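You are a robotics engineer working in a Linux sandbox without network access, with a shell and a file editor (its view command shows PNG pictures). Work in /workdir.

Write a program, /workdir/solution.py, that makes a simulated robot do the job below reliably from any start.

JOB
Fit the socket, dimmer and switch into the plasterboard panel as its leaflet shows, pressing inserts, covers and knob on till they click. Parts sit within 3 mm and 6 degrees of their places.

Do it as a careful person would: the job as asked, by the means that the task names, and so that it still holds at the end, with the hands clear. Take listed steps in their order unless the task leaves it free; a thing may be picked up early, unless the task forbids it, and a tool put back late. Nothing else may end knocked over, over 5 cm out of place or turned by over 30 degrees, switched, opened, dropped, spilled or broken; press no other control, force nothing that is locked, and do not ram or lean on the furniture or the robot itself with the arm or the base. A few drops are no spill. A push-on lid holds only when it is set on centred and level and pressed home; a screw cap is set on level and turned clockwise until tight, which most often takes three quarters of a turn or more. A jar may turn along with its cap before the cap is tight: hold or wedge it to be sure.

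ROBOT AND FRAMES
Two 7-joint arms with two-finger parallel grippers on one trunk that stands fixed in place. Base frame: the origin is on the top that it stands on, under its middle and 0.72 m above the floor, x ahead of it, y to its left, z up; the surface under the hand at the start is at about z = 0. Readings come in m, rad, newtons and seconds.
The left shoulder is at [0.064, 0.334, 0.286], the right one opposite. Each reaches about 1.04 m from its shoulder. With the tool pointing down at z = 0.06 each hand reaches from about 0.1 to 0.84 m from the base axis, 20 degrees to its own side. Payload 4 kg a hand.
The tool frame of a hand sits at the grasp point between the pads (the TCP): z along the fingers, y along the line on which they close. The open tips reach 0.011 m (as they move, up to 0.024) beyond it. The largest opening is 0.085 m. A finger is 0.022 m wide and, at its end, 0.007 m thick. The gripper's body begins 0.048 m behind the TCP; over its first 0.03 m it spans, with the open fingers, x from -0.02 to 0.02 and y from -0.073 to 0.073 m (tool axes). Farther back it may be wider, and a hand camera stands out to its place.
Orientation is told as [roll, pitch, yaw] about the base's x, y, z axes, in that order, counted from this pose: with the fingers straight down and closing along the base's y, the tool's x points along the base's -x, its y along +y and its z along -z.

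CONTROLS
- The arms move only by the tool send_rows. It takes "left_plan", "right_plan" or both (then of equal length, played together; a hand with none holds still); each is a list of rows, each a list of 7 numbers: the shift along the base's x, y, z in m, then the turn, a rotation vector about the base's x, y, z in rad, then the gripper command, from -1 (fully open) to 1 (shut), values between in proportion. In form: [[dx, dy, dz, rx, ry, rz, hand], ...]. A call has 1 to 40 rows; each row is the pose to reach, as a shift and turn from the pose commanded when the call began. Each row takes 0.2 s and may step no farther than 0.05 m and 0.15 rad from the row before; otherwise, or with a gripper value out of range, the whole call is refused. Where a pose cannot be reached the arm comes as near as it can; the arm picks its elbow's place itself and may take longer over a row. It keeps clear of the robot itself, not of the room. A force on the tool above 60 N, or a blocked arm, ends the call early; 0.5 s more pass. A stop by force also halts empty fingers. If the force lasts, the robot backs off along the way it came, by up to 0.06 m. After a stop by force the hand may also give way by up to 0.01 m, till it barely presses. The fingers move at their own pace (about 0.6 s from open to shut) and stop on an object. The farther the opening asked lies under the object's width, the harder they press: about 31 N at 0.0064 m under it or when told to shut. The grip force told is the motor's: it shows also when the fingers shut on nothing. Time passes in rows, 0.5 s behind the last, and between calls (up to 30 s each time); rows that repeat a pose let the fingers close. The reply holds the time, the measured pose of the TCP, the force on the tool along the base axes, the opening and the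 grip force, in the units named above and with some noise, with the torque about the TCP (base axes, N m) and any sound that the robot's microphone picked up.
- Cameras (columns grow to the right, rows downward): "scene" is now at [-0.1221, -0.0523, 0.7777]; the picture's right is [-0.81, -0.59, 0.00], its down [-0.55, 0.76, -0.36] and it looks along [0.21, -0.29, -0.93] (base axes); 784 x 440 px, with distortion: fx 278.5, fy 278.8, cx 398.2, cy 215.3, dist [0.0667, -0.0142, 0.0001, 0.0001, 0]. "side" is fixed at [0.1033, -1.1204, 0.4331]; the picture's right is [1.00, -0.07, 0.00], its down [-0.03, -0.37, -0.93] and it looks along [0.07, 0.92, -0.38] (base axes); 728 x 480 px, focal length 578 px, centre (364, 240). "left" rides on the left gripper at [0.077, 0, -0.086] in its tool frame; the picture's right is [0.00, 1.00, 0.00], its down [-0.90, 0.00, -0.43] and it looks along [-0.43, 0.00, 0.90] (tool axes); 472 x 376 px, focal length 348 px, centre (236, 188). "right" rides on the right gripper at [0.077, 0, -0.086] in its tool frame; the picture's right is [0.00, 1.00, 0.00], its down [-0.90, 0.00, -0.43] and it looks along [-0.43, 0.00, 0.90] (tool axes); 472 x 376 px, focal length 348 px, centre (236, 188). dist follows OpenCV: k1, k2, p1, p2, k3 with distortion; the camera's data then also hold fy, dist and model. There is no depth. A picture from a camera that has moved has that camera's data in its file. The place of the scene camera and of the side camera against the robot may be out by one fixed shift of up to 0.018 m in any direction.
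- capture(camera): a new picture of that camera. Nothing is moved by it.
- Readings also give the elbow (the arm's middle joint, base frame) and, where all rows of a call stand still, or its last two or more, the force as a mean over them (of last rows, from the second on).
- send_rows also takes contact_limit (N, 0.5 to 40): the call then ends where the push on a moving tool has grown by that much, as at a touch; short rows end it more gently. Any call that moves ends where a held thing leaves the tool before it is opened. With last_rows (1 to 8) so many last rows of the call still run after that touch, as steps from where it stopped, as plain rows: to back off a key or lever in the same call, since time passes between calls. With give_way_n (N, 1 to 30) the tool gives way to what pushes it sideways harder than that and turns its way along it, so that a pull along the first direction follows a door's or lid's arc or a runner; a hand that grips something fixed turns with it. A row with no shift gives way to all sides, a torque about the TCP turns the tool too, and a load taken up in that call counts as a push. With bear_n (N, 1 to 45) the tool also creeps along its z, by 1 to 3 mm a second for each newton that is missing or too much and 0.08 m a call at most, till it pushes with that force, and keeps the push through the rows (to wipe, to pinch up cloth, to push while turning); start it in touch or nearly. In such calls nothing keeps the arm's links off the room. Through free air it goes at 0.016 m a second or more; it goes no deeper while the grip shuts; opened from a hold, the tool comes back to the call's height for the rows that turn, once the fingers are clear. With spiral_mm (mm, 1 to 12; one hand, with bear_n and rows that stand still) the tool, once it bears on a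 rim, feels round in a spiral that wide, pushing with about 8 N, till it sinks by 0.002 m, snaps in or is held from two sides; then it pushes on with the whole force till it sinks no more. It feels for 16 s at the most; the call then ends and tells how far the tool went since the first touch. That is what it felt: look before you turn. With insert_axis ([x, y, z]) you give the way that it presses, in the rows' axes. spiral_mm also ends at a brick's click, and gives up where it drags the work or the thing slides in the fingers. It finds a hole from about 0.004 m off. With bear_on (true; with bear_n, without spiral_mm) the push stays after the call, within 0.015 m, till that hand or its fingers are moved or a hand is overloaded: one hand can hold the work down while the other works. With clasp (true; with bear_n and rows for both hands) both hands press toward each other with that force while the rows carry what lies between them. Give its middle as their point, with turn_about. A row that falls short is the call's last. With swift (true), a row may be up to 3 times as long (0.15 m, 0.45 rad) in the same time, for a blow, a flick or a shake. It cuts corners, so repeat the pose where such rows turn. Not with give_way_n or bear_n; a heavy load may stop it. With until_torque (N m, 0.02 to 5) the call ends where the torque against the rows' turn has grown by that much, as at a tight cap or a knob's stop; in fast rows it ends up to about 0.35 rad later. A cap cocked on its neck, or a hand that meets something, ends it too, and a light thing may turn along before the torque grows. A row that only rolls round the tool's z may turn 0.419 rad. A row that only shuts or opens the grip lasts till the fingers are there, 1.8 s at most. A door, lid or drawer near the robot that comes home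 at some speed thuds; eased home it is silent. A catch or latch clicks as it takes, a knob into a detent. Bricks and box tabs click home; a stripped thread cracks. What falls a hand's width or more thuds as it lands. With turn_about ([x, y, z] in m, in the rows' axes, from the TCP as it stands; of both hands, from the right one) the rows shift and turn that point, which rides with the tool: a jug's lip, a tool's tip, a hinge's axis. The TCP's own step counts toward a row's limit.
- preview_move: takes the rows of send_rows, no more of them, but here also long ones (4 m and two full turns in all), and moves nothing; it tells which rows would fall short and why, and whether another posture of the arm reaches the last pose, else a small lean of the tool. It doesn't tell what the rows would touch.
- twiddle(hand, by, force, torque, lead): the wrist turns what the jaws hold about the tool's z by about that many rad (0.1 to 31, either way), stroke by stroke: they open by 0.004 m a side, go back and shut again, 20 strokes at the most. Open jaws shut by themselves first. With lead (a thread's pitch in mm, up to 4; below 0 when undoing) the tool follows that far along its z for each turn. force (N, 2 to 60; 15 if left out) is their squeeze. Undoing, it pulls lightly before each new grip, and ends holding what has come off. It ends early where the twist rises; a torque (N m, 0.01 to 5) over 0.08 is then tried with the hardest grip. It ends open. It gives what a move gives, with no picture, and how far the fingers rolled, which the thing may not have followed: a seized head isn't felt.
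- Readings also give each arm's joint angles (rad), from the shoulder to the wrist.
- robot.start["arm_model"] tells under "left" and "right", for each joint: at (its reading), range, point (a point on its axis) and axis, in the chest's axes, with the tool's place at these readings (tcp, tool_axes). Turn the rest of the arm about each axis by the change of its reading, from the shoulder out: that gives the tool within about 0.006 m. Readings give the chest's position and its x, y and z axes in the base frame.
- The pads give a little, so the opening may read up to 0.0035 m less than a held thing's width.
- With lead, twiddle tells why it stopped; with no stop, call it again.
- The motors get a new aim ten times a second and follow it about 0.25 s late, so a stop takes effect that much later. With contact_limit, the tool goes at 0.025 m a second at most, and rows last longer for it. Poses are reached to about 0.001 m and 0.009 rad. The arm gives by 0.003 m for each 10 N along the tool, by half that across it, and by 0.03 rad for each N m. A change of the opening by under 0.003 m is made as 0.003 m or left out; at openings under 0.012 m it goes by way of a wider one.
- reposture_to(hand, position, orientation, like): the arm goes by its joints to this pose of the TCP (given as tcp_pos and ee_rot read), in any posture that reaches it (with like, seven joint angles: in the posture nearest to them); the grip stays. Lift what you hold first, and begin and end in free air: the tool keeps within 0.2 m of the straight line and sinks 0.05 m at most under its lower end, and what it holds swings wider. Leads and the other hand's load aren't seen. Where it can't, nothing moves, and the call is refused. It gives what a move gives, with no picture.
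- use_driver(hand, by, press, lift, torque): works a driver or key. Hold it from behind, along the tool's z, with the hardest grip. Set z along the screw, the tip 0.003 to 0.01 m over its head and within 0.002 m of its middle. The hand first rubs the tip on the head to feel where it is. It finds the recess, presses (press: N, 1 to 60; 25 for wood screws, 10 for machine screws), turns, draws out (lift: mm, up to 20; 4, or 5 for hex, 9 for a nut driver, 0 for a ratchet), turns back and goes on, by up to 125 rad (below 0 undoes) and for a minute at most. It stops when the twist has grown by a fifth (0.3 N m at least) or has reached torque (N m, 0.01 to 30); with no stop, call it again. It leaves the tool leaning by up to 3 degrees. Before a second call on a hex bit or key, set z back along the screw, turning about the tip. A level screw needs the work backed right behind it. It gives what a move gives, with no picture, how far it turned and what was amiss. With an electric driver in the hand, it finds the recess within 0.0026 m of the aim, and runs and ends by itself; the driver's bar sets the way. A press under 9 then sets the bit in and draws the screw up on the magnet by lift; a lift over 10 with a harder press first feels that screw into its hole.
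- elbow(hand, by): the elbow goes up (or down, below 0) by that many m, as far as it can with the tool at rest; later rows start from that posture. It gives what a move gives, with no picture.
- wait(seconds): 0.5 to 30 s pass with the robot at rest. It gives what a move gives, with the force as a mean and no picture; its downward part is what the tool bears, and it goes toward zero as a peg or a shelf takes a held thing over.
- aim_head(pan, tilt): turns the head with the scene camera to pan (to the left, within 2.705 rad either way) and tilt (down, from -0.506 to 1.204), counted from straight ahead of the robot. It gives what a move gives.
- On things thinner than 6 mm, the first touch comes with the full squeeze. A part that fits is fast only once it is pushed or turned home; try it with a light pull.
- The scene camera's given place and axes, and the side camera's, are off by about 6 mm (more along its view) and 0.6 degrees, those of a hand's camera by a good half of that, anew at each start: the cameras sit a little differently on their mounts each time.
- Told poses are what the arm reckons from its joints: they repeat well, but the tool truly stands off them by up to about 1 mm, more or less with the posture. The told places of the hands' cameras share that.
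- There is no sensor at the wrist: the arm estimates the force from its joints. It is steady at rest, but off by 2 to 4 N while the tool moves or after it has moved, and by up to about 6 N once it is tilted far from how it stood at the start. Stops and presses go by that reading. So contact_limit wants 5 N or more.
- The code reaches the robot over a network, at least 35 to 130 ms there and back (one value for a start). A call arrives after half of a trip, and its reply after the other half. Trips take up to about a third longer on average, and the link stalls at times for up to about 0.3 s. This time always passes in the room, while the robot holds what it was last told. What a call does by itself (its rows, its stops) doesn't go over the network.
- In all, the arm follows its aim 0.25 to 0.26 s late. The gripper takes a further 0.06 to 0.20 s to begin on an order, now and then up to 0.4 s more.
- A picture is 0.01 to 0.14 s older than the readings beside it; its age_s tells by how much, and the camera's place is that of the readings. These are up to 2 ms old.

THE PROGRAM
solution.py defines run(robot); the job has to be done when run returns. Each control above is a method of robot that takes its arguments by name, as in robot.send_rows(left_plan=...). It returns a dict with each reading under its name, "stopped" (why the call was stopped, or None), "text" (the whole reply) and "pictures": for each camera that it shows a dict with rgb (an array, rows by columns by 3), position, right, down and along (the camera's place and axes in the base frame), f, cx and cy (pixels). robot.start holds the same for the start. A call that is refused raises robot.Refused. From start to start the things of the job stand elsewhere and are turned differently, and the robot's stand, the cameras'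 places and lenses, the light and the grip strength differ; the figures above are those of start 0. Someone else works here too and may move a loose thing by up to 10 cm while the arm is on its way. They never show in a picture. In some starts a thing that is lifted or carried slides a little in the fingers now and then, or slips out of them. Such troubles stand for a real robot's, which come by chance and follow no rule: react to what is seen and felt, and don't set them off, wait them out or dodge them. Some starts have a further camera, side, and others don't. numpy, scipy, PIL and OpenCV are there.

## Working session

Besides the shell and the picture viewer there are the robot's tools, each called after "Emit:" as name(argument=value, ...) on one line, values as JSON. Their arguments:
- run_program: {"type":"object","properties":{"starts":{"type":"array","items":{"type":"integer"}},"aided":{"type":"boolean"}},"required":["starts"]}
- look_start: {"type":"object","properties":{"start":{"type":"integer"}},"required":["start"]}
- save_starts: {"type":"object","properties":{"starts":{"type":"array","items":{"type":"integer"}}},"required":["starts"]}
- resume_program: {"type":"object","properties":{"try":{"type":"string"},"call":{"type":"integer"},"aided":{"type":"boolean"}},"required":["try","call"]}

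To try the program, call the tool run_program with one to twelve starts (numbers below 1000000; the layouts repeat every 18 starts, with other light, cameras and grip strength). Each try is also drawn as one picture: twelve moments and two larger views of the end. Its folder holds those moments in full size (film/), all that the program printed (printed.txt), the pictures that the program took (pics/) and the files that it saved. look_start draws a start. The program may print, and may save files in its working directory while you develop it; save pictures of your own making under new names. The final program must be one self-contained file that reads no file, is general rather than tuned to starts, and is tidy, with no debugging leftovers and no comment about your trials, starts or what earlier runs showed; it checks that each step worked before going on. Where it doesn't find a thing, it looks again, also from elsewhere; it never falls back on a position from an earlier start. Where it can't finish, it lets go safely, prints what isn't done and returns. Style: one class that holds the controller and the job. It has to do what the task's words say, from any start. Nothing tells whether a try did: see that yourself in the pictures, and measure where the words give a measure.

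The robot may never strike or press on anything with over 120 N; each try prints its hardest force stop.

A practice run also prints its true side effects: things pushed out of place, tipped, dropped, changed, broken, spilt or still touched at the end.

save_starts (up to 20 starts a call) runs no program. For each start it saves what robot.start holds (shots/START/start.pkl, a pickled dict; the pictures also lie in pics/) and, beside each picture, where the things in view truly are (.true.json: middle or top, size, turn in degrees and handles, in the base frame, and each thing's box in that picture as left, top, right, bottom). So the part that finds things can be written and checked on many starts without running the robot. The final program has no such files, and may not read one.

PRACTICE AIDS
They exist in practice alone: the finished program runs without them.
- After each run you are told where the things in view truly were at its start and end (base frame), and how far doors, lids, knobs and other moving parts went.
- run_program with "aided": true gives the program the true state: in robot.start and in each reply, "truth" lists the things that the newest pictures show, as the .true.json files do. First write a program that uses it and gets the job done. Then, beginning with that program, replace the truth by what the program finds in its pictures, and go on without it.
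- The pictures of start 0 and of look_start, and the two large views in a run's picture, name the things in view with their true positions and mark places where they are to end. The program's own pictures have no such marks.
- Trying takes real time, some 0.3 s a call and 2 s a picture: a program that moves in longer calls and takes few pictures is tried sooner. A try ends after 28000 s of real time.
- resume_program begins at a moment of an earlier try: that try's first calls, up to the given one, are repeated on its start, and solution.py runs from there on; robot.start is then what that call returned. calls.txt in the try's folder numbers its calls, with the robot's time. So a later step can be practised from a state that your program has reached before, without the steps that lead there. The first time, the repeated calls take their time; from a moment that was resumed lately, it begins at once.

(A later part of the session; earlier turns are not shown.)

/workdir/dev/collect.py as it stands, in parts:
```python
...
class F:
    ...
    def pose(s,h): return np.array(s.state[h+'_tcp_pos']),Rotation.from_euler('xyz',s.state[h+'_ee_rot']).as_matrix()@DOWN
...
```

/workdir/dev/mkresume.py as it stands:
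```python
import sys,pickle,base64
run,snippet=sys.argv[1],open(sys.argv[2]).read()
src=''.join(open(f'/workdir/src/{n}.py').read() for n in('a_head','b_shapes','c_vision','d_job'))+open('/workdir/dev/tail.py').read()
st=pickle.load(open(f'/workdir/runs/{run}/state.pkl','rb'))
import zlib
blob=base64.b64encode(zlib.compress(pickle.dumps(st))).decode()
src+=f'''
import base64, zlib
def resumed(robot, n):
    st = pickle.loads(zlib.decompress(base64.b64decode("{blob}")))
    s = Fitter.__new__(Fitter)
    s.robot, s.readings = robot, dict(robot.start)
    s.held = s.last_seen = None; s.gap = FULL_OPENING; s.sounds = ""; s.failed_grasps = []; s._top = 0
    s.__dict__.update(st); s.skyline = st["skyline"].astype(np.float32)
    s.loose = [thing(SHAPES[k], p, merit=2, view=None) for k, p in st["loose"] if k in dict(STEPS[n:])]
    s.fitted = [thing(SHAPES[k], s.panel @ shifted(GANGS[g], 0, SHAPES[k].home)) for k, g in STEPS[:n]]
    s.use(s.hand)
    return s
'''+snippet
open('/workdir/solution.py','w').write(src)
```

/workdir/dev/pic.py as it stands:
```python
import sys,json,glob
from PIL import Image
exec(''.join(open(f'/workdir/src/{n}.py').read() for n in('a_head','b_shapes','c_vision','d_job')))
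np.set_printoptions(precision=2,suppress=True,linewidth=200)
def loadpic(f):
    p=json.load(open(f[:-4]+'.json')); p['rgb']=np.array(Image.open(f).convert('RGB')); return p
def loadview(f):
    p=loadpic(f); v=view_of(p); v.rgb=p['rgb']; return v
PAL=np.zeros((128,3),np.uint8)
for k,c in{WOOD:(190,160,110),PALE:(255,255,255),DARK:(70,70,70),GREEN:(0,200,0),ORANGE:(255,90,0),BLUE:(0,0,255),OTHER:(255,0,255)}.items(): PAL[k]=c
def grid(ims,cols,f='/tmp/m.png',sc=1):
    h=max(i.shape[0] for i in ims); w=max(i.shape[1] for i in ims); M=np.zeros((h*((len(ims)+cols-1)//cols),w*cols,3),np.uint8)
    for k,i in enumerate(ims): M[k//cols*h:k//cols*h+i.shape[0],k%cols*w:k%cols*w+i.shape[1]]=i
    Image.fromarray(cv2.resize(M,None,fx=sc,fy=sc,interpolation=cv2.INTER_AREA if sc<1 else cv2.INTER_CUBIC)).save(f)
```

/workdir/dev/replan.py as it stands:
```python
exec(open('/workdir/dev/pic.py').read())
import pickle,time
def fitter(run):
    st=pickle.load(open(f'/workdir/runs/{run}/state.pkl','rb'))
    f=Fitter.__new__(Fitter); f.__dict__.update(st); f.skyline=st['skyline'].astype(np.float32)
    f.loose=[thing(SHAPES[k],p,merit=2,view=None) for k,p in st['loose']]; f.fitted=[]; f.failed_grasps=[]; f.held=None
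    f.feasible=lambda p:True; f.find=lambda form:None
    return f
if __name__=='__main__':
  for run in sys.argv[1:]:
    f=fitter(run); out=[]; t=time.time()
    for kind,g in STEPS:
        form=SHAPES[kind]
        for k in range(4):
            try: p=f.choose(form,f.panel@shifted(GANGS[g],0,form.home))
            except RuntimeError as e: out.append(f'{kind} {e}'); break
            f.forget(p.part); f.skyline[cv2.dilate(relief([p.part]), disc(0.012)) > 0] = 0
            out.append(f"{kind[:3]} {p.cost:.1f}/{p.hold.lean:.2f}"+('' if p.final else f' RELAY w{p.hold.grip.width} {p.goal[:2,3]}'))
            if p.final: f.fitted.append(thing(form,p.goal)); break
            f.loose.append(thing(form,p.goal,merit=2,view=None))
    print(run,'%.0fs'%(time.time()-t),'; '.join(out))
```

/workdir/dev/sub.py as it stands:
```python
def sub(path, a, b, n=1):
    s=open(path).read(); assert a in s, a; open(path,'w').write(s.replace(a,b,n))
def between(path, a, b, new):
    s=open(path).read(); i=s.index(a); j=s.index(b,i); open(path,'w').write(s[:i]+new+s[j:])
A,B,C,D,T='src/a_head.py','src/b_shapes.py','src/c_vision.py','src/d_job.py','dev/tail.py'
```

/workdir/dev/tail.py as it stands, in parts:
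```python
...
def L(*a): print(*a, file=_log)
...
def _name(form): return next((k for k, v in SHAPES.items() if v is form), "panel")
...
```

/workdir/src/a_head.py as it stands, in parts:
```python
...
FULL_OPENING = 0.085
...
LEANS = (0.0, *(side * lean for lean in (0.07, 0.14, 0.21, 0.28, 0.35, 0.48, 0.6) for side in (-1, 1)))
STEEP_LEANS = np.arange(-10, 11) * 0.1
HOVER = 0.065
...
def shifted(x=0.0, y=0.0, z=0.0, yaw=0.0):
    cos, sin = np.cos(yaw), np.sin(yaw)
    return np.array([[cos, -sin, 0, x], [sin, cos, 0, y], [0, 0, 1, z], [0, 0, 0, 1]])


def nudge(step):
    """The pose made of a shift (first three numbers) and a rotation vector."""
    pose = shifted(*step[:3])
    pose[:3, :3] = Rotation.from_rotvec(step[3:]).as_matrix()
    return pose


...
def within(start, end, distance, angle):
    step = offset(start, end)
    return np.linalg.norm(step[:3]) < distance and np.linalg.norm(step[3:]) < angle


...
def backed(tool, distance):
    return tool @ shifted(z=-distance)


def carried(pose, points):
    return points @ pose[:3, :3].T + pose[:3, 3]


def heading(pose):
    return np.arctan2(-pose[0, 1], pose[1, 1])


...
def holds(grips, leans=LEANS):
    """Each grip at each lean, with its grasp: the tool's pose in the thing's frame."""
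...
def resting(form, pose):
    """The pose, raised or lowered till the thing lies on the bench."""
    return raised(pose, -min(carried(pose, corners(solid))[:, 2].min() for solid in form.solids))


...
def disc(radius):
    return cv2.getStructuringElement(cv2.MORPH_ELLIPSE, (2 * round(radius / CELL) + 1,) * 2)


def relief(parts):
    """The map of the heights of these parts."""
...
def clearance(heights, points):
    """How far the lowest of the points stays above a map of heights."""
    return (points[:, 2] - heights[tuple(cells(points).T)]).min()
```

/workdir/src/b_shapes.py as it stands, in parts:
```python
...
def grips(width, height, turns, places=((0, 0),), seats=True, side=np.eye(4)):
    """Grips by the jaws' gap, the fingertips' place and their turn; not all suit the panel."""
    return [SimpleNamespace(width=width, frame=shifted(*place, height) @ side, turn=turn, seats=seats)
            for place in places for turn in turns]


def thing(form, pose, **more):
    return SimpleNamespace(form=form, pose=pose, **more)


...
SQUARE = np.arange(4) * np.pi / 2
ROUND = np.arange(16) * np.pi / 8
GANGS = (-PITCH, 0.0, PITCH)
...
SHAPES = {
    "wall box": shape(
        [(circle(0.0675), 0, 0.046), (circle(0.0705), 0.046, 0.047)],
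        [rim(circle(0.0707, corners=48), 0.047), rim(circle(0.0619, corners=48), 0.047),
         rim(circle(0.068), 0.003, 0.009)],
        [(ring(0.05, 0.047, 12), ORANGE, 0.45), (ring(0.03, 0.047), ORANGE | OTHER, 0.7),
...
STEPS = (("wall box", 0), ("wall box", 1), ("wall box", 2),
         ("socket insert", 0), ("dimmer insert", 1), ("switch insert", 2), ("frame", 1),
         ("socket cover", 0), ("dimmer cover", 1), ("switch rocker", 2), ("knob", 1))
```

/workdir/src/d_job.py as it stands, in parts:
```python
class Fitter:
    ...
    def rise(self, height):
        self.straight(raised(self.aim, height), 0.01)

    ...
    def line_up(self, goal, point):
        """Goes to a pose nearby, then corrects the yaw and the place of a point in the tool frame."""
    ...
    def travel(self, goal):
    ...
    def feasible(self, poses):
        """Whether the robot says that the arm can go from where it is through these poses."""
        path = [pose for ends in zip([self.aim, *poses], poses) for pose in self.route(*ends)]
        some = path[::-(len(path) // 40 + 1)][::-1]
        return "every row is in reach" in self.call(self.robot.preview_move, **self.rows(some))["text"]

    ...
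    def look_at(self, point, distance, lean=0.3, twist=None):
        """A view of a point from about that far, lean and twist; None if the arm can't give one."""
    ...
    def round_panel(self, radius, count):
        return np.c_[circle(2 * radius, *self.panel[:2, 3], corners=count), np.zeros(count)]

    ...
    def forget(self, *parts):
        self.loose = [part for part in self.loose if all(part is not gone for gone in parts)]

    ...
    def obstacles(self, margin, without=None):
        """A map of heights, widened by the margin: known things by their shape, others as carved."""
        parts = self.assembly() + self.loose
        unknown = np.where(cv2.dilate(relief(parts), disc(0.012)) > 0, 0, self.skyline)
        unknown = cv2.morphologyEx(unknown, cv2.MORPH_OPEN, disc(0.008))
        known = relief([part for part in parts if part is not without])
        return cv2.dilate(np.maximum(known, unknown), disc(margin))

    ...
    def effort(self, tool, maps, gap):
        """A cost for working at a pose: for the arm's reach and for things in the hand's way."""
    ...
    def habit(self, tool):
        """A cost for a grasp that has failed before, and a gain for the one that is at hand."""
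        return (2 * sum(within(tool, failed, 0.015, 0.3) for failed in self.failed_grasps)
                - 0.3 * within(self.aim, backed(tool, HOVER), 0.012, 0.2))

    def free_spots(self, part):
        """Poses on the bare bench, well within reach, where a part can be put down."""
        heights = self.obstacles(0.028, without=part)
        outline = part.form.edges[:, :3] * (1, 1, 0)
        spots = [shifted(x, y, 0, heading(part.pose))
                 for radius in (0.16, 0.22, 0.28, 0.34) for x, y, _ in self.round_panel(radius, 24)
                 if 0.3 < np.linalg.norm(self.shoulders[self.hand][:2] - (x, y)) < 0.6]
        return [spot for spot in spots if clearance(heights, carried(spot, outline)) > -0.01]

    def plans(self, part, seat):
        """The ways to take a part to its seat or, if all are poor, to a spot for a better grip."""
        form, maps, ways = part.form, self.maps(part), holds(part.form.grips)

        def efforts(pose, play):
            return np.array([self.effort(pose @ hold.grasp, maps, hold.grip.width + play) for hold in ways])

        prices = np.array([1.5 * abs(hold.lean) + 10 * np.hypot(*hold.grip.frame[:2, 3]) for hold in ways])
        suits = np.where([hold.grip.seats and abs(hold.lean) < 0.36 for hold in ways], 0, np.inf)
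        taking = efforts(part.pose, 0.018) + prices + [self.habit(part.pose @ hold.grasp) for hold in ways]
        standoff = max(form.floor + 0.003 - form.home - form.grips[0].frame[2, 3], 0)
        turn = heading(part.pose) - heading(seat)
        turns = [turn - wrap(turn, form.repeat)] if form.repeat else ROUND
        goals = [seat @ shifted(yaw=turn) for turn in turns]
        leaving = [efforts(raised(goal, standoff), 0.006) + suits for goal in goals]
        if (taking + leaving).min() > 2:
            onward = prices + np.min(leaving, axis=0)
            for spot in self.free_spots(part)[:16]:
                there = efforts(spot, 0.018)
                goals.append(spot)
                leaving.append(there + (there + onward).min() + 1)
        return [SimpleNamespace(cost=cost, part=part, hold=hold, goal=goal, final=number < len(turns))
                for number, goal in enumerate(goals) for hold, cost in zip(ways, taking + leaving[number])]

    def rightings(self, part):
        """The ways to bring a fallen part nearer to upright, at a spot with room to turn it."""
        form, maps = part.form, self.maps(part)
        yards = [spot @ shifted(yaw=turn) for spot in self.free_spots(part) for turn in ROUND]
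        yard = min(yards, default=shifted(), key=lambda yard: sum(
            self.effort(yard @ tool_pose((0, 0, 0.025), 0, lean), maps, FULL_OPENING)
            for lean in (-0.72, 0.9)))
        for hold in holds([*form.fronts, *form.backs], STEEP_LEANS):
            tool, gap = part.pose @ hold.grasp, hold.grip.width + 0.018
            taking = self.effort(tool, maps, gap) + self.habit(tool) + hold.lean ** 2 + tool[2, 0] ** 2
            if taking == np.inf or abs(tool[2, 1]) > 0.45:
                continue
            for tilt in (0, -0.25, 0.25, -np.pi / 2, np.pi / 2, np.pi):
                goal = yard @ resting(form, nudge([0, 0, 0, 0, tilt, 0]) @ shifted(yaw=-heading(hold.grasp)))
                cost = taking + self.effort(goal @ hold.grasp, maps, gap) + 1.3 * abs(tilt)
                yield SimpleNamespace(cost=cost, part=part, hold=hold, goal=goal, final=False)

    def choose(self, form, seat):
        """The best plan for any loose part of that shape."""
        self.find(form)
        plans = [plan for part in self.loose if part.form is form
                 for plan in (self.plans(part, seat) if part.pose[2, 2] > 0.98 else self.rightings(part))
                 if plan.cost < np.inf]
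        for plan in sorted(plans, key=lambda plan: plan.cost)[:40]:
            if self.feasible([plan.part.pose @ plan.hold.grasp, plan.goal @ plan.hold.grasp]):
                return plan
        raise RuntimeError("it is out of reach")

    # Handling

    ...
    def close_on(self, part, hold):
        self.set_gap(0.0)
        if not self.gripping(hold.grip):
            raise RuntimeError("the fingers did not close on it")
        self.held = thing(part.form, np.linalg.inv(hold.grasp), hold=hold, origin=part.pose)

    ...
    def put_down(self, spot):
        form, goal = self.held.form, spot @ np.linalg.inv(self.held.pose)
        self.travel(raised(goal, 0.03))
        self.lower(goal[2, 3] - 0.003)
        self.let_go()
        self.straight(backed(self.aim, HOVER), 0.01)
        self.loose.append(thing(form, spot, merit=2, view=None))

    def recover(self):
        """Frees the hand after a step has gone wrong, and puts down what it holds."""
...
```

View /tmp/m.png

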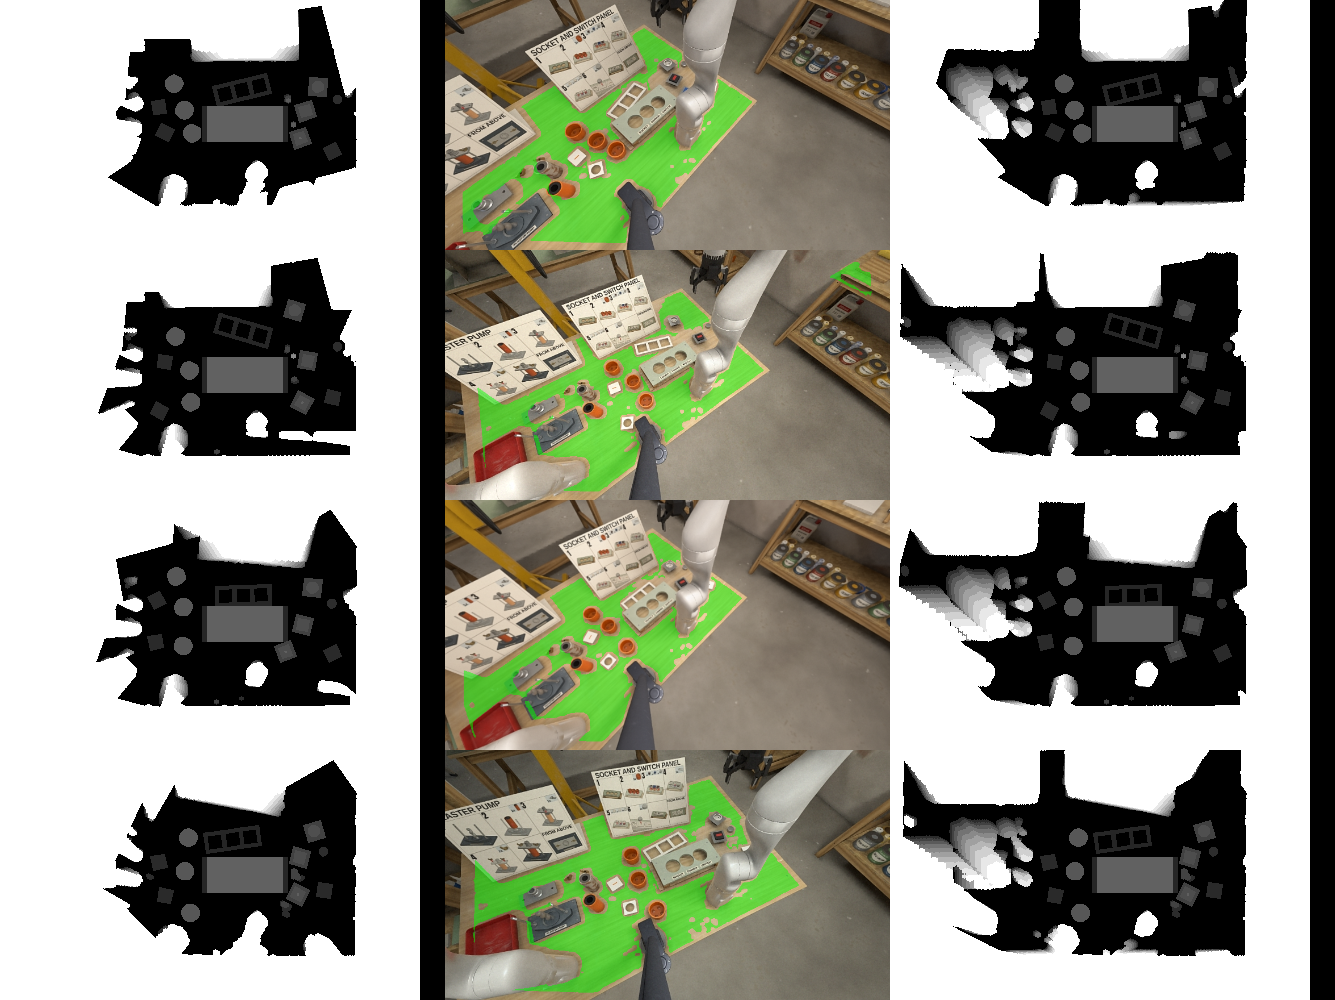

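```bash
cd /workdir && python - <<'E'
exec(open('dev/sub.py').read())
sub(A,"STEEP_LEANS = np.arange(-10, 11) * 0.1","STEEP_LEANS = np.arange(-12, 13) * 0.115")
between(D,'''    def free_spots(''','''    def plans(''','''    def free_spots(self, part):
        """Poses on the bare bench, within reach and near the panel, where a part can be put down."""
        heights = self.obstacles(0.024, without=part)
        outline = part.form.edges[:, :3] * (1, 1, 0)
        spots = []
        for radius in np.arange(0.12, 0.42, 0.02):
            for place in self.round_panel(radius, 60):
                spot = shifted(*place, heading(part.pose))
                if (0.28 < np.linalg.norm(self.shoulders[self.hand][:2] - place[:2]) < 0.64
                        and clearance(heights, carried(spot, outline)) > -0.01
                        and not any(within(spot, other, 0.06, 1) for other in spots)):
                    spots.append(spot)
        return spots[:16]

''')
sub(D,"for spot in self.free_spots(part)[:16]:","for spot in self.free_spots(part):")
between(D,'''    def rightings(''','''    def choose(''','''    def rightings(self, part):
        """The ways to begin setting a fallen part on its feet, which may take several grips."""
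        form, maps = part.form, self.maps(part)
        ways = holds([grip for grip in (*form.fronts, *form.backs) if grip.turn in (0, np.pi)], STEEP_LEANS)

        def efforts(pose):
            tools = [pose @ hold.grasp for hold in ways]
            return np.array([self.effort(tool, maps, ways[0].grip.width + 0.018) + 0.3 * tool[2, 0] ** 2
                             for tool in tools])

        rests = [resting(form, nudge([0, 0, 0, 0, tilt, 0])) for tilt in (0, -0.3, 0.3, np.pi / 2, np.pi)]
        goals = [spot @ shifted(yaw=turn) @ rest
                 for spot in self.free_spots(part) for turn in ROUND[::2] for rest in rests]
        if not goals:
            return
        table = np.array([efforts(goal) for goal in goals])
        upright = np.array([[goal[2, 2] > 0.9] for goal in goals])
        leaving = np.where(upright, table, np.inf)
        for _ in range(3):
            leaving = table + np.where(upright, 0, 1 + (table + leaving.min(axis=0)).min(axis=1, keepdims=True))
        for turn in (SQUARE[:2] if form.period else ROUND[:8]):
            spin = shifted(yaw=turn)
            for hold, taking, costs in zip(ways, efforts(part.pose @ spin), leaving.T):
                hold = SimpleNamespace(grip=hold.grip, lean=hold.lean, grasp=spin @ hold.grasp)
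                for best in np.argsort(costs)[:3]:
                    yield SimpleNamespace(cost=taking + self.habit(part.pose @ hold.grasp) + costs[best], part=part,
                                          hold=hold, goal=goals[best] @ spin.T, final=False)

''')
E
cat > /tmp/t.py <<'E'
exec(open('dev/replan.py').read().split("if __name__")[0])
for run in sys.argv[1:]:
    f=fitter(run); out=[]; t=time.time(); rng=np.random.default_rng(0)
    f.skyline[cv2.dilate(relief(f.loose), disc(0.012)) > 0] = 0
    for n,tilt in ((0,np.pi),(3,1.08),(4,1.08),(5,1.08),(8,np.pi),(10,np.pi)):
        kind=STEPS[n][0]; form=SHAPES[kind]
        f.loose=[p for p in f.loose if p.form in [SHAPES[k] for k,g in STEPS[n:]]] if 0 else [p for p in f.loose if any(p.form is SHAPES[k] for k,g in STEPS[n:])]
        f.fitted=[thing(SHAPES[k], f.panel @ shifted(GANGS[g], 0, SHAPES[k].home)) for k, g in STEPS[:n]]
        ps=[p for p in f.loose if p.form is form]
        if not ps: continue
        part=ps[0]; old=part.pose
        part.pose=shifted(*old[:2,3],0,rng.uniform(0,6.3))@resting(form,nudge([0,0,0,0,tilt,0])); o=['(%d)'%len(f.free_spots(part))]
        try: p=min(f.rightings(part),key=lambda p:p.cost); o.append('%.1f>%d'%(p.cost,np.degrees(np.arccos(np.clip(p.goal[2,2],-1,1)))))
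        except ValueError: o.append('none')
        out.append(kind[:6]+' '+' '.join(o)); part.pose=old
    print(run,'%.0fs'%(time.time()-t),'; '.join(out),flush=True)
E
R=$(ls -d runs/020_start{1,2,3} runs/021_* runs/024_* | xargs -n1 basename); echo $R | timeout 560 xargs -n9 -P2 python /tmp/t.py
```

```text
020_start1 19s wall b (10) 2.1>89; socket (10) 0.1>17; dimmer (11) 0.1>17; switch (11) 0.4>17; dimmer (16) 2.6>180; knob (16) 1.7>89
024_start10 20s wall b (9) 1.7>89; socket (12) 0.1>17; dimmer (10) 0.4>17; switch (13) 0.1>17; dimmer (16) 10.6>180; knob (16) 2.5>89
020_start2 15s wall b (8) 2.6>89; socket (10) 0.4>17; dimmer (10) 0.1>17; switch (11) 4.9>17; dimmer (16) 2.6>180; knob (16) 3.0>89
024_start11 18s wall b (6) 1.6>89; socket (11) 0.1>17; dimmer (10) 4.9>17; switch (13) 0.1>17; dimmer (16) 2.6>180; knob (16) 1.6>89
020_start3 14s wall b (12) 1.9>89; socket (10) 0.1>17; dimmer (14) 6.0>17; switch (14) 0.1>17; dimmer (16) 2.6>180; knob (16) 1.6>89
024_start12 17s wall b (9) 2.0>89; socket (11) 1.6>89; dimmer (9) 0.1>17; switch (12) 0.1>17; dimmer (16) 2.7>180; knob (16) 3.6>180
021_start4 19s wall b (6) 3.8>180; socket (12) 0.1>17; dimmer (11) 0.4>17; switch (14) 0.1>17; dimmer (16) 2.6>180; knob (16) 2.4>89
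024_start13 15s wall b (4) 2.6>89; socket (12) 0.1>17; dimmer (12) 0.4>17; switch (14) 0.1>17; dimmer (16) 2.7>180; knob (16) 3.3>89
021_start5 17s wall b (11) 2.5>89; socket (15) 0.1>17; dimmer (13) 0.1>17; switch (15) 4.9>17; dimmer (16) 2.6>180; knob (16) 1.7>89
024_start14 19s wall b (9) 1.6>89; socket (12) 0.1>17; dimmer (13) 0.4>17; switch (14) 4.8>17; dimmer (16) 2.7>180; knob (16) 3.2>180
021_start6 12s wall b (8) 1.6>89; socket (10) 0.1>17; dimmer (11) 4.7>17; switch (12) 0.1>17; dimmer (16) 10.3>180; knob (16) 2.5>89
021_start7 13s wall b (8) 2.3>89; socket (13) 0.1>17; dimmer (12) 0.1>17; switch (14) 4.9>17; dimmer (16) 2.6>180; knob (16) 4.3>180
024_start15 20s wall b (8) 1.9>89; socket (12) 0.1>17; dimmer (12) 0.4>17; switch (13) 0.4>17; dimmer (16) 2.6>180; knob (16) 2.6>180
021_start8 13s wall b (8) 2.0>89; socket (14) 0.1>17; dimmer (13) 5.8>17; switch (14) 0.1>17; dimmer (16) 2.6>180; knob (16) 1.7>89
024_start16 20s wall b (6) 2.6>180; socket (12) 0.1>17; dimmer (12) 4.7>17; switch (13) 0.1>17; dimmer (16) 2.6>180; knob (16) 2.6>180
021_start9 13s wall b (8) 1.9>89; socket (12) 0.2>17; dimmer (12) 0.1>17; switch (15) 0.1>17; dimmer (16) 2.7>180; knob (16) 3.8>180
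024_start17 19s wall b (16) 1.6>89; socket (16) 6.7>89; dimmer (16) 0.1>17; switch (16) 0.5>17; dimmer (16) 1.8>89; knob (16) 1.7>89
```

```bash
cd /workdir && python - <<'E'
exec(open('dev/sub.py').read())
sub(D,"""        table = np.array([efforts(goal) for goal in goals])
""","""        table = np.array([efforts(goal) + 5 * (1 - goal[2, 2]) * (goal[2, 2] > 0.9) for goal in goals])
""")
s=open(D).read(); i=s.index('    def rightings('); j=s.index('    def choose(')
body=s[i:j].replace('def rightings(self, part)','def turnings(self, part, target)').replace('[[goal[2, 2] > 0.9] for','[[abs(goal[2, 2] - target) < 0.02] for')
import textwrap
open('/tmp/turnings.py','w').write(textwrap.dedent(body))
open('/tmp/snip.py','w').write(textwrap.dedent(body)+'''
def turn_to(s, part, target):
    while abs(part.pose[2, 2] - target) > 0.02:
        P = sorted(turnings(s, part, target), key=lambda p: p.cost)[:60]
        for p in P:
            if p.cost < 4 and s.feasible([part.pose @ p.hold.grasp, p.goal @ p.hold.grasp]): break
        else: raise RuntimeError("no plan %.1f" % P[0].cost)
        L("turn", _name(part.form), "%.2f %.2f -> %.2f" % (p.cost, p.hold.lean, p.goal[2, 2]))
        tool = part.pose @ p.hold.grasp
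        s.gap = min(p.hold.grip.width + 0.018, FULL_OPENING)
        s.travel(backed(tool, HOVER)); s.line_up(tool, np.eye(4)); s.forget(part); s.close_on(part, p.hold); s.rise(0.03)
        s.skyline[cv2.dilate(relief([part]), disc(0.012)) > 0] = 0
        s.put_down(p.goal)
        part = s.loose[-1]
    return part
def shots(s, part, rec):
    for lean, twist in ((0.0, -1.8), (0.6, -0.5), (0.0, 0.6), (0.6, 1.8)):
        v = s.look_at(carried(part.pose, np.array([0, 0, part.form.height / 2])), 0.22, lean, twist)
        if v: rec.append((_name(part.form), part.pose, v.told, s.tool()))
    pickle.dump(rec, open("rec.pkl", "wb"))
def run(robot):
    s = resumed(robot, 0); rec = []
    for kind in ("wall box", "socket cover", "dimmer cover", "switch rocker", "knob", "socket insert", "switch insert", "dimmer insert"):
        form = SHAPES[kind]
        try:
            part = max((p for p in s.loose if p.form is form), key=lambda p: p.pose[0, 3])
            part = turn_to(s, part, 0); shots(s, part, rec)
            if "insert" not in kind:
                part = turn_to(s, part, -1); shots(s, part, rec)
        except RuntimeError as e:
            print(kind, e); s.recover()
''')
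E
python dev/mkresume.py 021_start9 /tmp/snip.py
```

```text
(no output)
```

Emit:
resume_program(try="021_start9", call=34)

```text
start 9: the program ran to its end; ended at 1796 s after 847 calls; force stops 0; side effects: none; picture: runs/028_start9/film.png
truly, at the start (base frame, m): wall box middle [0.149, -0.064, 0.024], turned -121.0 degrees; wall box middle [0.277, -0.059, 0.024], turned -111.0 degrees; wall box middle [0.413, -0.004, 0.024], turned -113.0 degrees; triple frame middle [0.436, -0.274, 0.006], turned -106.0 degrees; socket insert middle [0.516, -0.481, 0.02], turned -106.0 degrees; dimmer insert middle [0.148, -0.511, 0.028], turned -119.0 degrees; switch insert middle [0.315, -0.532, 0.02], turned -101.0 degrees; socket cover middle [0.113, 0.061, 0.007], turned -119.0 degrees; dimmer cover middle [0.168, -0.633, 0.007], turned -102.0 degrees; switch rocker middle [0.31, 0.039, 0.007], turned -98.0 degrees; dimmer knob middle [0.371, -0.652, 0.008], turned -104.0 degrees; panel leaflet middle [0.629, -0.173, 0.133], turned -89.0 degrees; worn stator middle [0.34, 0.155, 0.05], turned -90.0 degrees; wing nut middle [0.43, 0.17, 0.012], turned -120.0 degrees; new stator middle [0.24, 0.16, 0.05], turned -90.0 degrees; wing nut middle [0.43, 0.245, 0.012], turned -70.0 degrees
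truly, at the end (base frame, m): wall box middle [0.149, -0.064, 0.024], turned -121.0 degrees; wall box middle [0.277, -0.059, 0.024], turned -111.0 degrees; wall box middle [0.418, -0.559, 0.024], turned 34.0 degrees; triple frame middle [0.436, -0.274, 0.006], turned -106.0 degrees; socket insert middle [0.483, -0.493, 0.02], turned -59.0 degrees; dimmer insert middle [0.624, -0.51, 0.03], turned -101.0 degrees; switch insert middle [0.124, 0.108, 0.02], turned 124.0 degrees; socket cover middle [0.457, 0.06, 0.028], turned -30.0 degrees; dimmer cover middle [0.404, -0.038, 0.007], turned 77.0 degrees; switch rocker middle [0.4, -0.038, 0.021], turned -98.0 degrees; dimmer knob middle [0.371, -0.652, 0.008], turned -104.0 degrees; scrap tray middle [0.275, 0.545, 0.018], turned -90.0 degrees; outlet flange middle [0.405, 0.375, 0.027], turned -87.0 degrees; panel leaflet middle [0.629, -0.173, 0.133], turned -89.0 degrees; pump leaflet middle [0.649, 0.335, 0.133], turned -90.0 degrees; wing nut middle [0.43, 0.245, 0.012], turned -70.0 degrees
socket cover the arm did not get there
dimmer cover it slipped out of the fingers
knob no plan 7.8
```

```bash
cd /workdir; grep -v "travel" runs/028_start9/log.txt | cut -c1-260 | head -70; ls runs/028_start9/pics | wc -l
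```

```text
turn wall box 0.36 0.92 -> 0.00
   SHORT [ -2.4  -1.  -11. ] [ 2. -7. -0.] [0.24, 0.14, -0.0, 1.06, 0.92, 0.0] [0.476, 0.744, 0.456, 2.531, -2.014, 1.223, 3.06] F [2.0, 0.9, 1.8] ad) | right joints allow a turn about the tool's z of: [6.283, 0.0] | chest position: [-0.0, 0.0001, 0.2858] | ch
   #10 t=106 {'contact_limit': 7} z=48.3 tip=28.1 F [-0.9, 1.1, 2.0] w 0.0668 the force on the tool changed by as much 
turn wall box 1.44 -1.38 -> 0.00
   #32 t=153 {'contact_limit': 7} z=54.6 tip=35.5 F [-0.4, 1.0, 0.3] w 0.066 the force on the tool changed by as much 
turn wall box 0.32 -0.69 -> -1.00
   #44 t=186 {'contact_limit': 7} z=46.9 tip=26.6 F [-1.2, 0.5, 0.4] w 0.066 the force on the tool changed by as much 
turn socket cover 0.34 -0.69 -> 0.00
   #68 t=242 {'contact_limit': 7} z=41.2 tip=20.0 F [3.1, 1.4, 0.9] w 0.0549 the force on the tool changed by as much 
turn socket cover 1.40 -1.38 -> 0.00
   SHORT [-114.6  -36.2 -270.5] [   0.   -4. -508.] [0.39, 1.42, 0.1, -1.66, 0.19, -0.0] [1.82, 1.126, 2.25, 1.449, 1.997, -2.051, -2.943] F [1.2, -0.5, -1.1]  rad) | right joints allow a turn about the tool's z of: [0.0, 0.0] | chest position: [-0.0, 0.0001, 
   SHORT [-114.6  -36.6 -270. ] [  -2.   -2. -511.] [0.39, 1.42, 0.1, -1.66, 0.19, -0.0] [1.82, 1.126, 2.25, 1.449, 1.995, -2.049, -2.943] F [0.8, -0.1, -1.0]  rad) | right joints allow a turn about the tool's z of: [0.0, 0.0] | chest position: [-0.0, 0.0001, 
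  RECOVER #91 pic 12 held w 0.0549 [287.7  74.2 347. ] -164.4 sup 0.00 RuntimeError: the arm did not get there
   #94 t=300 {'contact_limit': 7} z=47.4 tip=25.7 F [0.8, 0.3, 1.0] w 0.0549 the force on the tool changed by as much 
  infeasible [[0.32, -1.23, 0.05, -2.13, -0.0, 0.0], [0.45, 0.71, 0.05, -0.92, 0.0, 0.0]] row 12: joint 6, 7 at its end (1 is at the shoulder); short by 0.062 m and 0.367 rad; another posture of the arm reaches
turn dimmer cover 1.48 -0.12 -> 1.00
   #109 t=344 {'contact_limit': 7} z=28.6 tip=7.6 F [0.0, 0.1, -0.5] w 0.0549 the force on the tool changed by as much 
  infeasible [[0.36, 1.19, -0.02, -1.4, 0.69, 0.0], [0.31, -0.45, -0.05, 1.02, -0.88, 0.0]] row 16: the arm would meet the robot's body; short by 0.015 m and 0.0 rad; another posture of the arm reaches the last p
  infeasible [[0.36, 1.19, -0.02, -1.4, 0.69, 0.0], [0.47, 0.88, -0.05, -1.09, -0.88, 0.0]] row 17: the arm would meet the robot's body; short by 0.078 m and 0.0 rad; another posture of the arm reaches the last p
turn dimmer cover 1.25 -0.12 -> 1.00
  infeasible [[0.36, 1.19, -0.02, -1.4, 0.69, 0.0], [0.31, -0.45, -0.05, 1.02, -0.88, 0.0]] row 16: the arm would meet the robot's body; short by 0.023 m and 0.0 rad; another posture of the arm reaches the last p
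  infeasible [[0.36, 1.19, -0.02, -1.4, 0.69, 0.0], [0.47, 0.88, -0.05, -1.09, -0.88, 0.0]] row 17: the arm would meet the robot's body; short by 0.078 m and 0.0 rad; another posture of the arm reaches the last p
turn dimmer cover 1.25 -0.12 -> 1.00
   #132 t=390 {'contact_limit': 7} z=27.1 tip=6.0 F [0.9, 1.2, 2.1] w 0.0549 the force on the tool changed by as much 
  infeasible [[0.36, 1.19, -0.02, -1.4, 0.69, 0.0], [0.31, -0.45, -0.05, 1.02, -0.88, 0.0]] row 16: the arm would meet the robot's body; short by 0.017 m and 0.0 rad; another posture of the arm reaches the last p
  infeasible [[0.36, 1.19, -0.02, -1.4, 0.69, 0.0], [0.47, 0.88, -0.05, -1.09, -0.88, 0.0]] row 17: the arm would meet the robot's body; short by 0.078 m and 0.0 rad; another posture of the arm reaches the last p
turn dimmer cover 1.25 -0.12 -> 1.00
   #146 t=415 {'contact_limit': 7} z=27.1 tip=6.1 F [-0.9, 0.9, 1.6] w 0.0551 the force on the tool changed by as much 
  infeasible [[0.36, 1.19, -0.02, -1.4, 0.69, 0.0], [0.31, -0.45, -0.05, 1.02, -0.88, 0.0]] row 16: the arm would meet the robot's body; short by 0.021 m and 0.0 rad; another posture of the arm reaches the last p
  infeasible [[0.36, 1.19, -0.02, -1.4, 0.69, 0.0], [0.47, 0.88, -0.05, -1.09, -0.88, 0.0]] row 17: the arm would meet the robot's body; short by 0.078 m and 0.0 rad; another posture of the arm reaches the last p
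turn dimmer cover 1.25 -0.12 -> 1.00
   #160 t=440 {'contact_limit': 7} z=27.3 tip=6.3 F [0.5, 1.0, 1.3] w 0.0551 the force on the tool changed by as much 
  infeasible [[0.36, 1.19, -0.02, -1.4, 0.69, 0.0], [0.31, -0.45, -0.05, 1.02, -0.88, 0.0]] row 16: the arm would meet the robot's body; short by 0.024 m and 0.0 rad; another posture of the arm reaches the last p
  infeasible [[0.36, 1.19, -0.02, -1.4, 0.69, 0.0], [0.47, 0.88, -0.05, -1.09, -0.88, 0.0]] row 17: the arm would meet the robot's body; short by 0.078 m and 0.0 rad; another posture of the arm reaches the last p
turn dimmer cover 1.25 -0.12 -> 1.00
   #174 t=466 {'contact_limit': 7} z=27.2 tip=6.1 F [-0.1, 0.7, 2.2] w 0.0549 the force on the tool changed by as much 
  infeasible [[0.36, 1.19, -0.02, -1.4, 0.69, 0.0], [0.31, -0.45, -0.05, 1.02, -0.88, 0.0]] row 16: the arm would meet the robot's body; short by 0.023 m and 0.0 rad; another posture of the arm reaches the last p
  infeasible [[0.36, 1.19, -0.02, -1.4, 0.69, 0.0], [0.47, 0.88, -0.05, -1.09, -0.88, 0.0]] row 17: the arm would meet the robot's body; short by 0.078 m and 0.0 rad; another posture of the arm reaches the last p
turn dimmer cover 1.25 -0.12 -> 1.00
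   #185 t=488 {'contact_limit': 7} z=26.7 tip=5.7 F [1.2, -0.1, 2.0] w 0.0551 the force on the tool changed by as much 
  infeasible [[0.36, 1.19, -0.02, -1.4, 0.69, 0.0], [0.31, -0.45, -0.05, 1.02, -0.88, 0.0]] row 16: the arm would meet the robot's body; short by 0.023 m and 0.0 rad; another posture of the arm reaches the last p
  infeasible [[0.36, 1.19, -0.02, -1.4, 0.69, 0.0], [0.47, 0.88, -0.05, -1.09, -0.88, 0.0]] row 17: the arm would meet the robot's body; short by 0.078 m and 0.0 rad; another posture of the arm reaches the last p
turn dimmer cover 1.25 -0.12 -> 1.00
  infeasible [[0.36, 1.19, -0.02, -1.4, 0.69, 0.0], [0.31, -0.45, -0.05, 1.02, -0.88, 0.0]] row 16: the arm would meet the robot's body; short by 0.021 m and 0.0 rad; another posture of the arm reaches the last p
  infeasible [[0.36, 1.19, -0.02, -1.4, 0.69, 0.0], [0.47, 0.88, -0.05, -1.09, -0.88, 0.0]] row 17: the arm would meet the robot's body; short by 0.078 m and 0.0 rad; another posture of the arm reaches the last p
turn dimmer cover 1.25 -0.12 -> 1.00
   #213 t=539 {'contact_limit': 7} z=27.2 tip=6.2 F [1.0, -0.5, 3.0] w 0.0551 the force on the tool changed by as much 
  infeasible [[0.36, 1.19, -0.02, -1.4, 0.69, 0.0], [0.31, -0.45, -0.05, 1.02, -0.88, 0.0]] row 16: the arm would meet the robot's body; short by 0.021 m and 0.0 rad; another posture of the arm reaches the last p
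  infeasible [[0.36, 1.19, -0.02, -1.4, 0.69, 0.0], [0.47, 0.88, -0.05, -1.09, -0.88, 0.0]] row 17: the arm would meet the robot's body; short by 0.078 m and 0.0 rad; another posture of the arm reaches the last p
turn dimmer cover 1.25 -0.12 -> 1.00
  infeasible [[0.36, 1.19, -0.02, -1.4, 0.69, 0.0], [0.31, -0.45, -0.05, 1.02, -0.88, 0.0]] row 16: the arm would meet the robot's body; short by 0.023 m and 0.0 rad; another posture of the arm reaches the last p
  infeasible [[0.36, 1.19, -0.02, -1.4, 0.69, 0.0], [0.47, 0.88, -0.05, -1.09, -0.88, 0.0]] row 17: the arm would meet the robot's body; short by 0.078 m and 0.0 rad; another posture of the arm reaches the last p
turn dimmer cover 1.25 -0.12 -> 1.00
   #238 t=586 {'contact_limit': 7} z=26.7 tip=5.6 F [0.2, 0.9, 1.5] w 0.0549 the force on the tool changed by as much 
  infeasible [[0.36, 1.19, -0.02, -1.4, 0.69, 0.0], [0.31, -0.45, -0.05, 1.02, -0.88, 0.0]] row 16: the arm would meet the robot's body; short by 0.021 m and 0.0 rad; another posture of the arm reaches the last p
  infeasible [[0.36, 1.19, -0.02, -1.4, 0.69, 0.0], [0.47, 0.88, -0.05, -1.09, -0.88, 0.0]] row 17: the arm would meet the robot's body; short by 0.078 m and 0.0 rad; another posture of the arm reaches the last p
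turn dimmer cover 1.25 -0.12 -> 1.00
   #252 t=610 {'contact_limit': 7} z=27.6 tip=6.5 F [0.3, 1.5, 0.9] w 0.0549 the force on the tool changed by as much 
  infeasible [[0.36, 1.19, -0.02, -1.4, 0.69, 0.0], [0.31, -0.45, -0.05, 1.02, -0.88, 0.0]] row 16: the arm would meet the robot's body; short by 0.021 m and 0.0 rad; another posture of the arm reaches the last p
  infeasible [[0.36, 1.19, -0.02, -1.4, 0.69, 0.0], [0.47, 0.88, -0.05, -1.09, -0.88, 0.0]] row 17: the arm would meet the robot's body; short by 0.084 m and 0.0 rad; another posture of the arm reaches the last p
turn dimmer cover 1.25 -0.12 -> 1.00
   #266 t=636 {'contact_limit': 7} z=26.9 tip=5.8 F [0.7, -0.2, 2.0] w 0.0549 the force on the tool changed by as much 
  infeasible [[0.36, 1.19, -0.02, -1.4, 0.69, 0.0], [0.31, -0.45, -0.05, 1.02, -0.88, 0.0]] row 16: the arm would meet the robot's body; short by 0.021 m and 0.0 rad; another posture of the arm reaches the last p
  infeasible [[0.36, 1.19, -0.02, -1.4, 0.69, 0.0], [0.47, 0.88, -0.05, -1.09, -0.88, 0.0]] row 17: the arm would meet the robot's body; short by 0.078 m and 0.0 rad; another posture of the arm reaches the last p
turn dimmer cover 1.25 -0.12 -> 1.00
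   #280 t=660 {'contact_limit': 7} z=27.3 tip=6.2 F [0.0, -0.6, 2.9] w 0.0549 the force on the tool changed by as much 
  infeasible [[0.36, 1.19, -0.02, -1.4, 0.69, 0.0], [0.31, -0.45, -0.05, 1.02, -0.88, 0.0]] row 16: the arm would meet the robot's body; short by 0.023 m and 0.0 rad; another posture of the arm reaches the last p
  infeasible [[0.36, 1.19, -0.02, -1.4, 0.69, 0.0], [0.47, 0.88, -0.05, -1.09, -0.88, 0.0]] row 17: the arm would meet the robot's body; short by 0.078 m and 0.0 rad; another posture of the arm reaches the last p
turn dimmer cover 1.25 -0.12 -> 1.00
   #292 t=683 {'contact_limit': 7} z=27.2 tip=6.1 F [1.2, 0.4, 2.4] w 0.0549 the force on the tool changed by as much 
66
```

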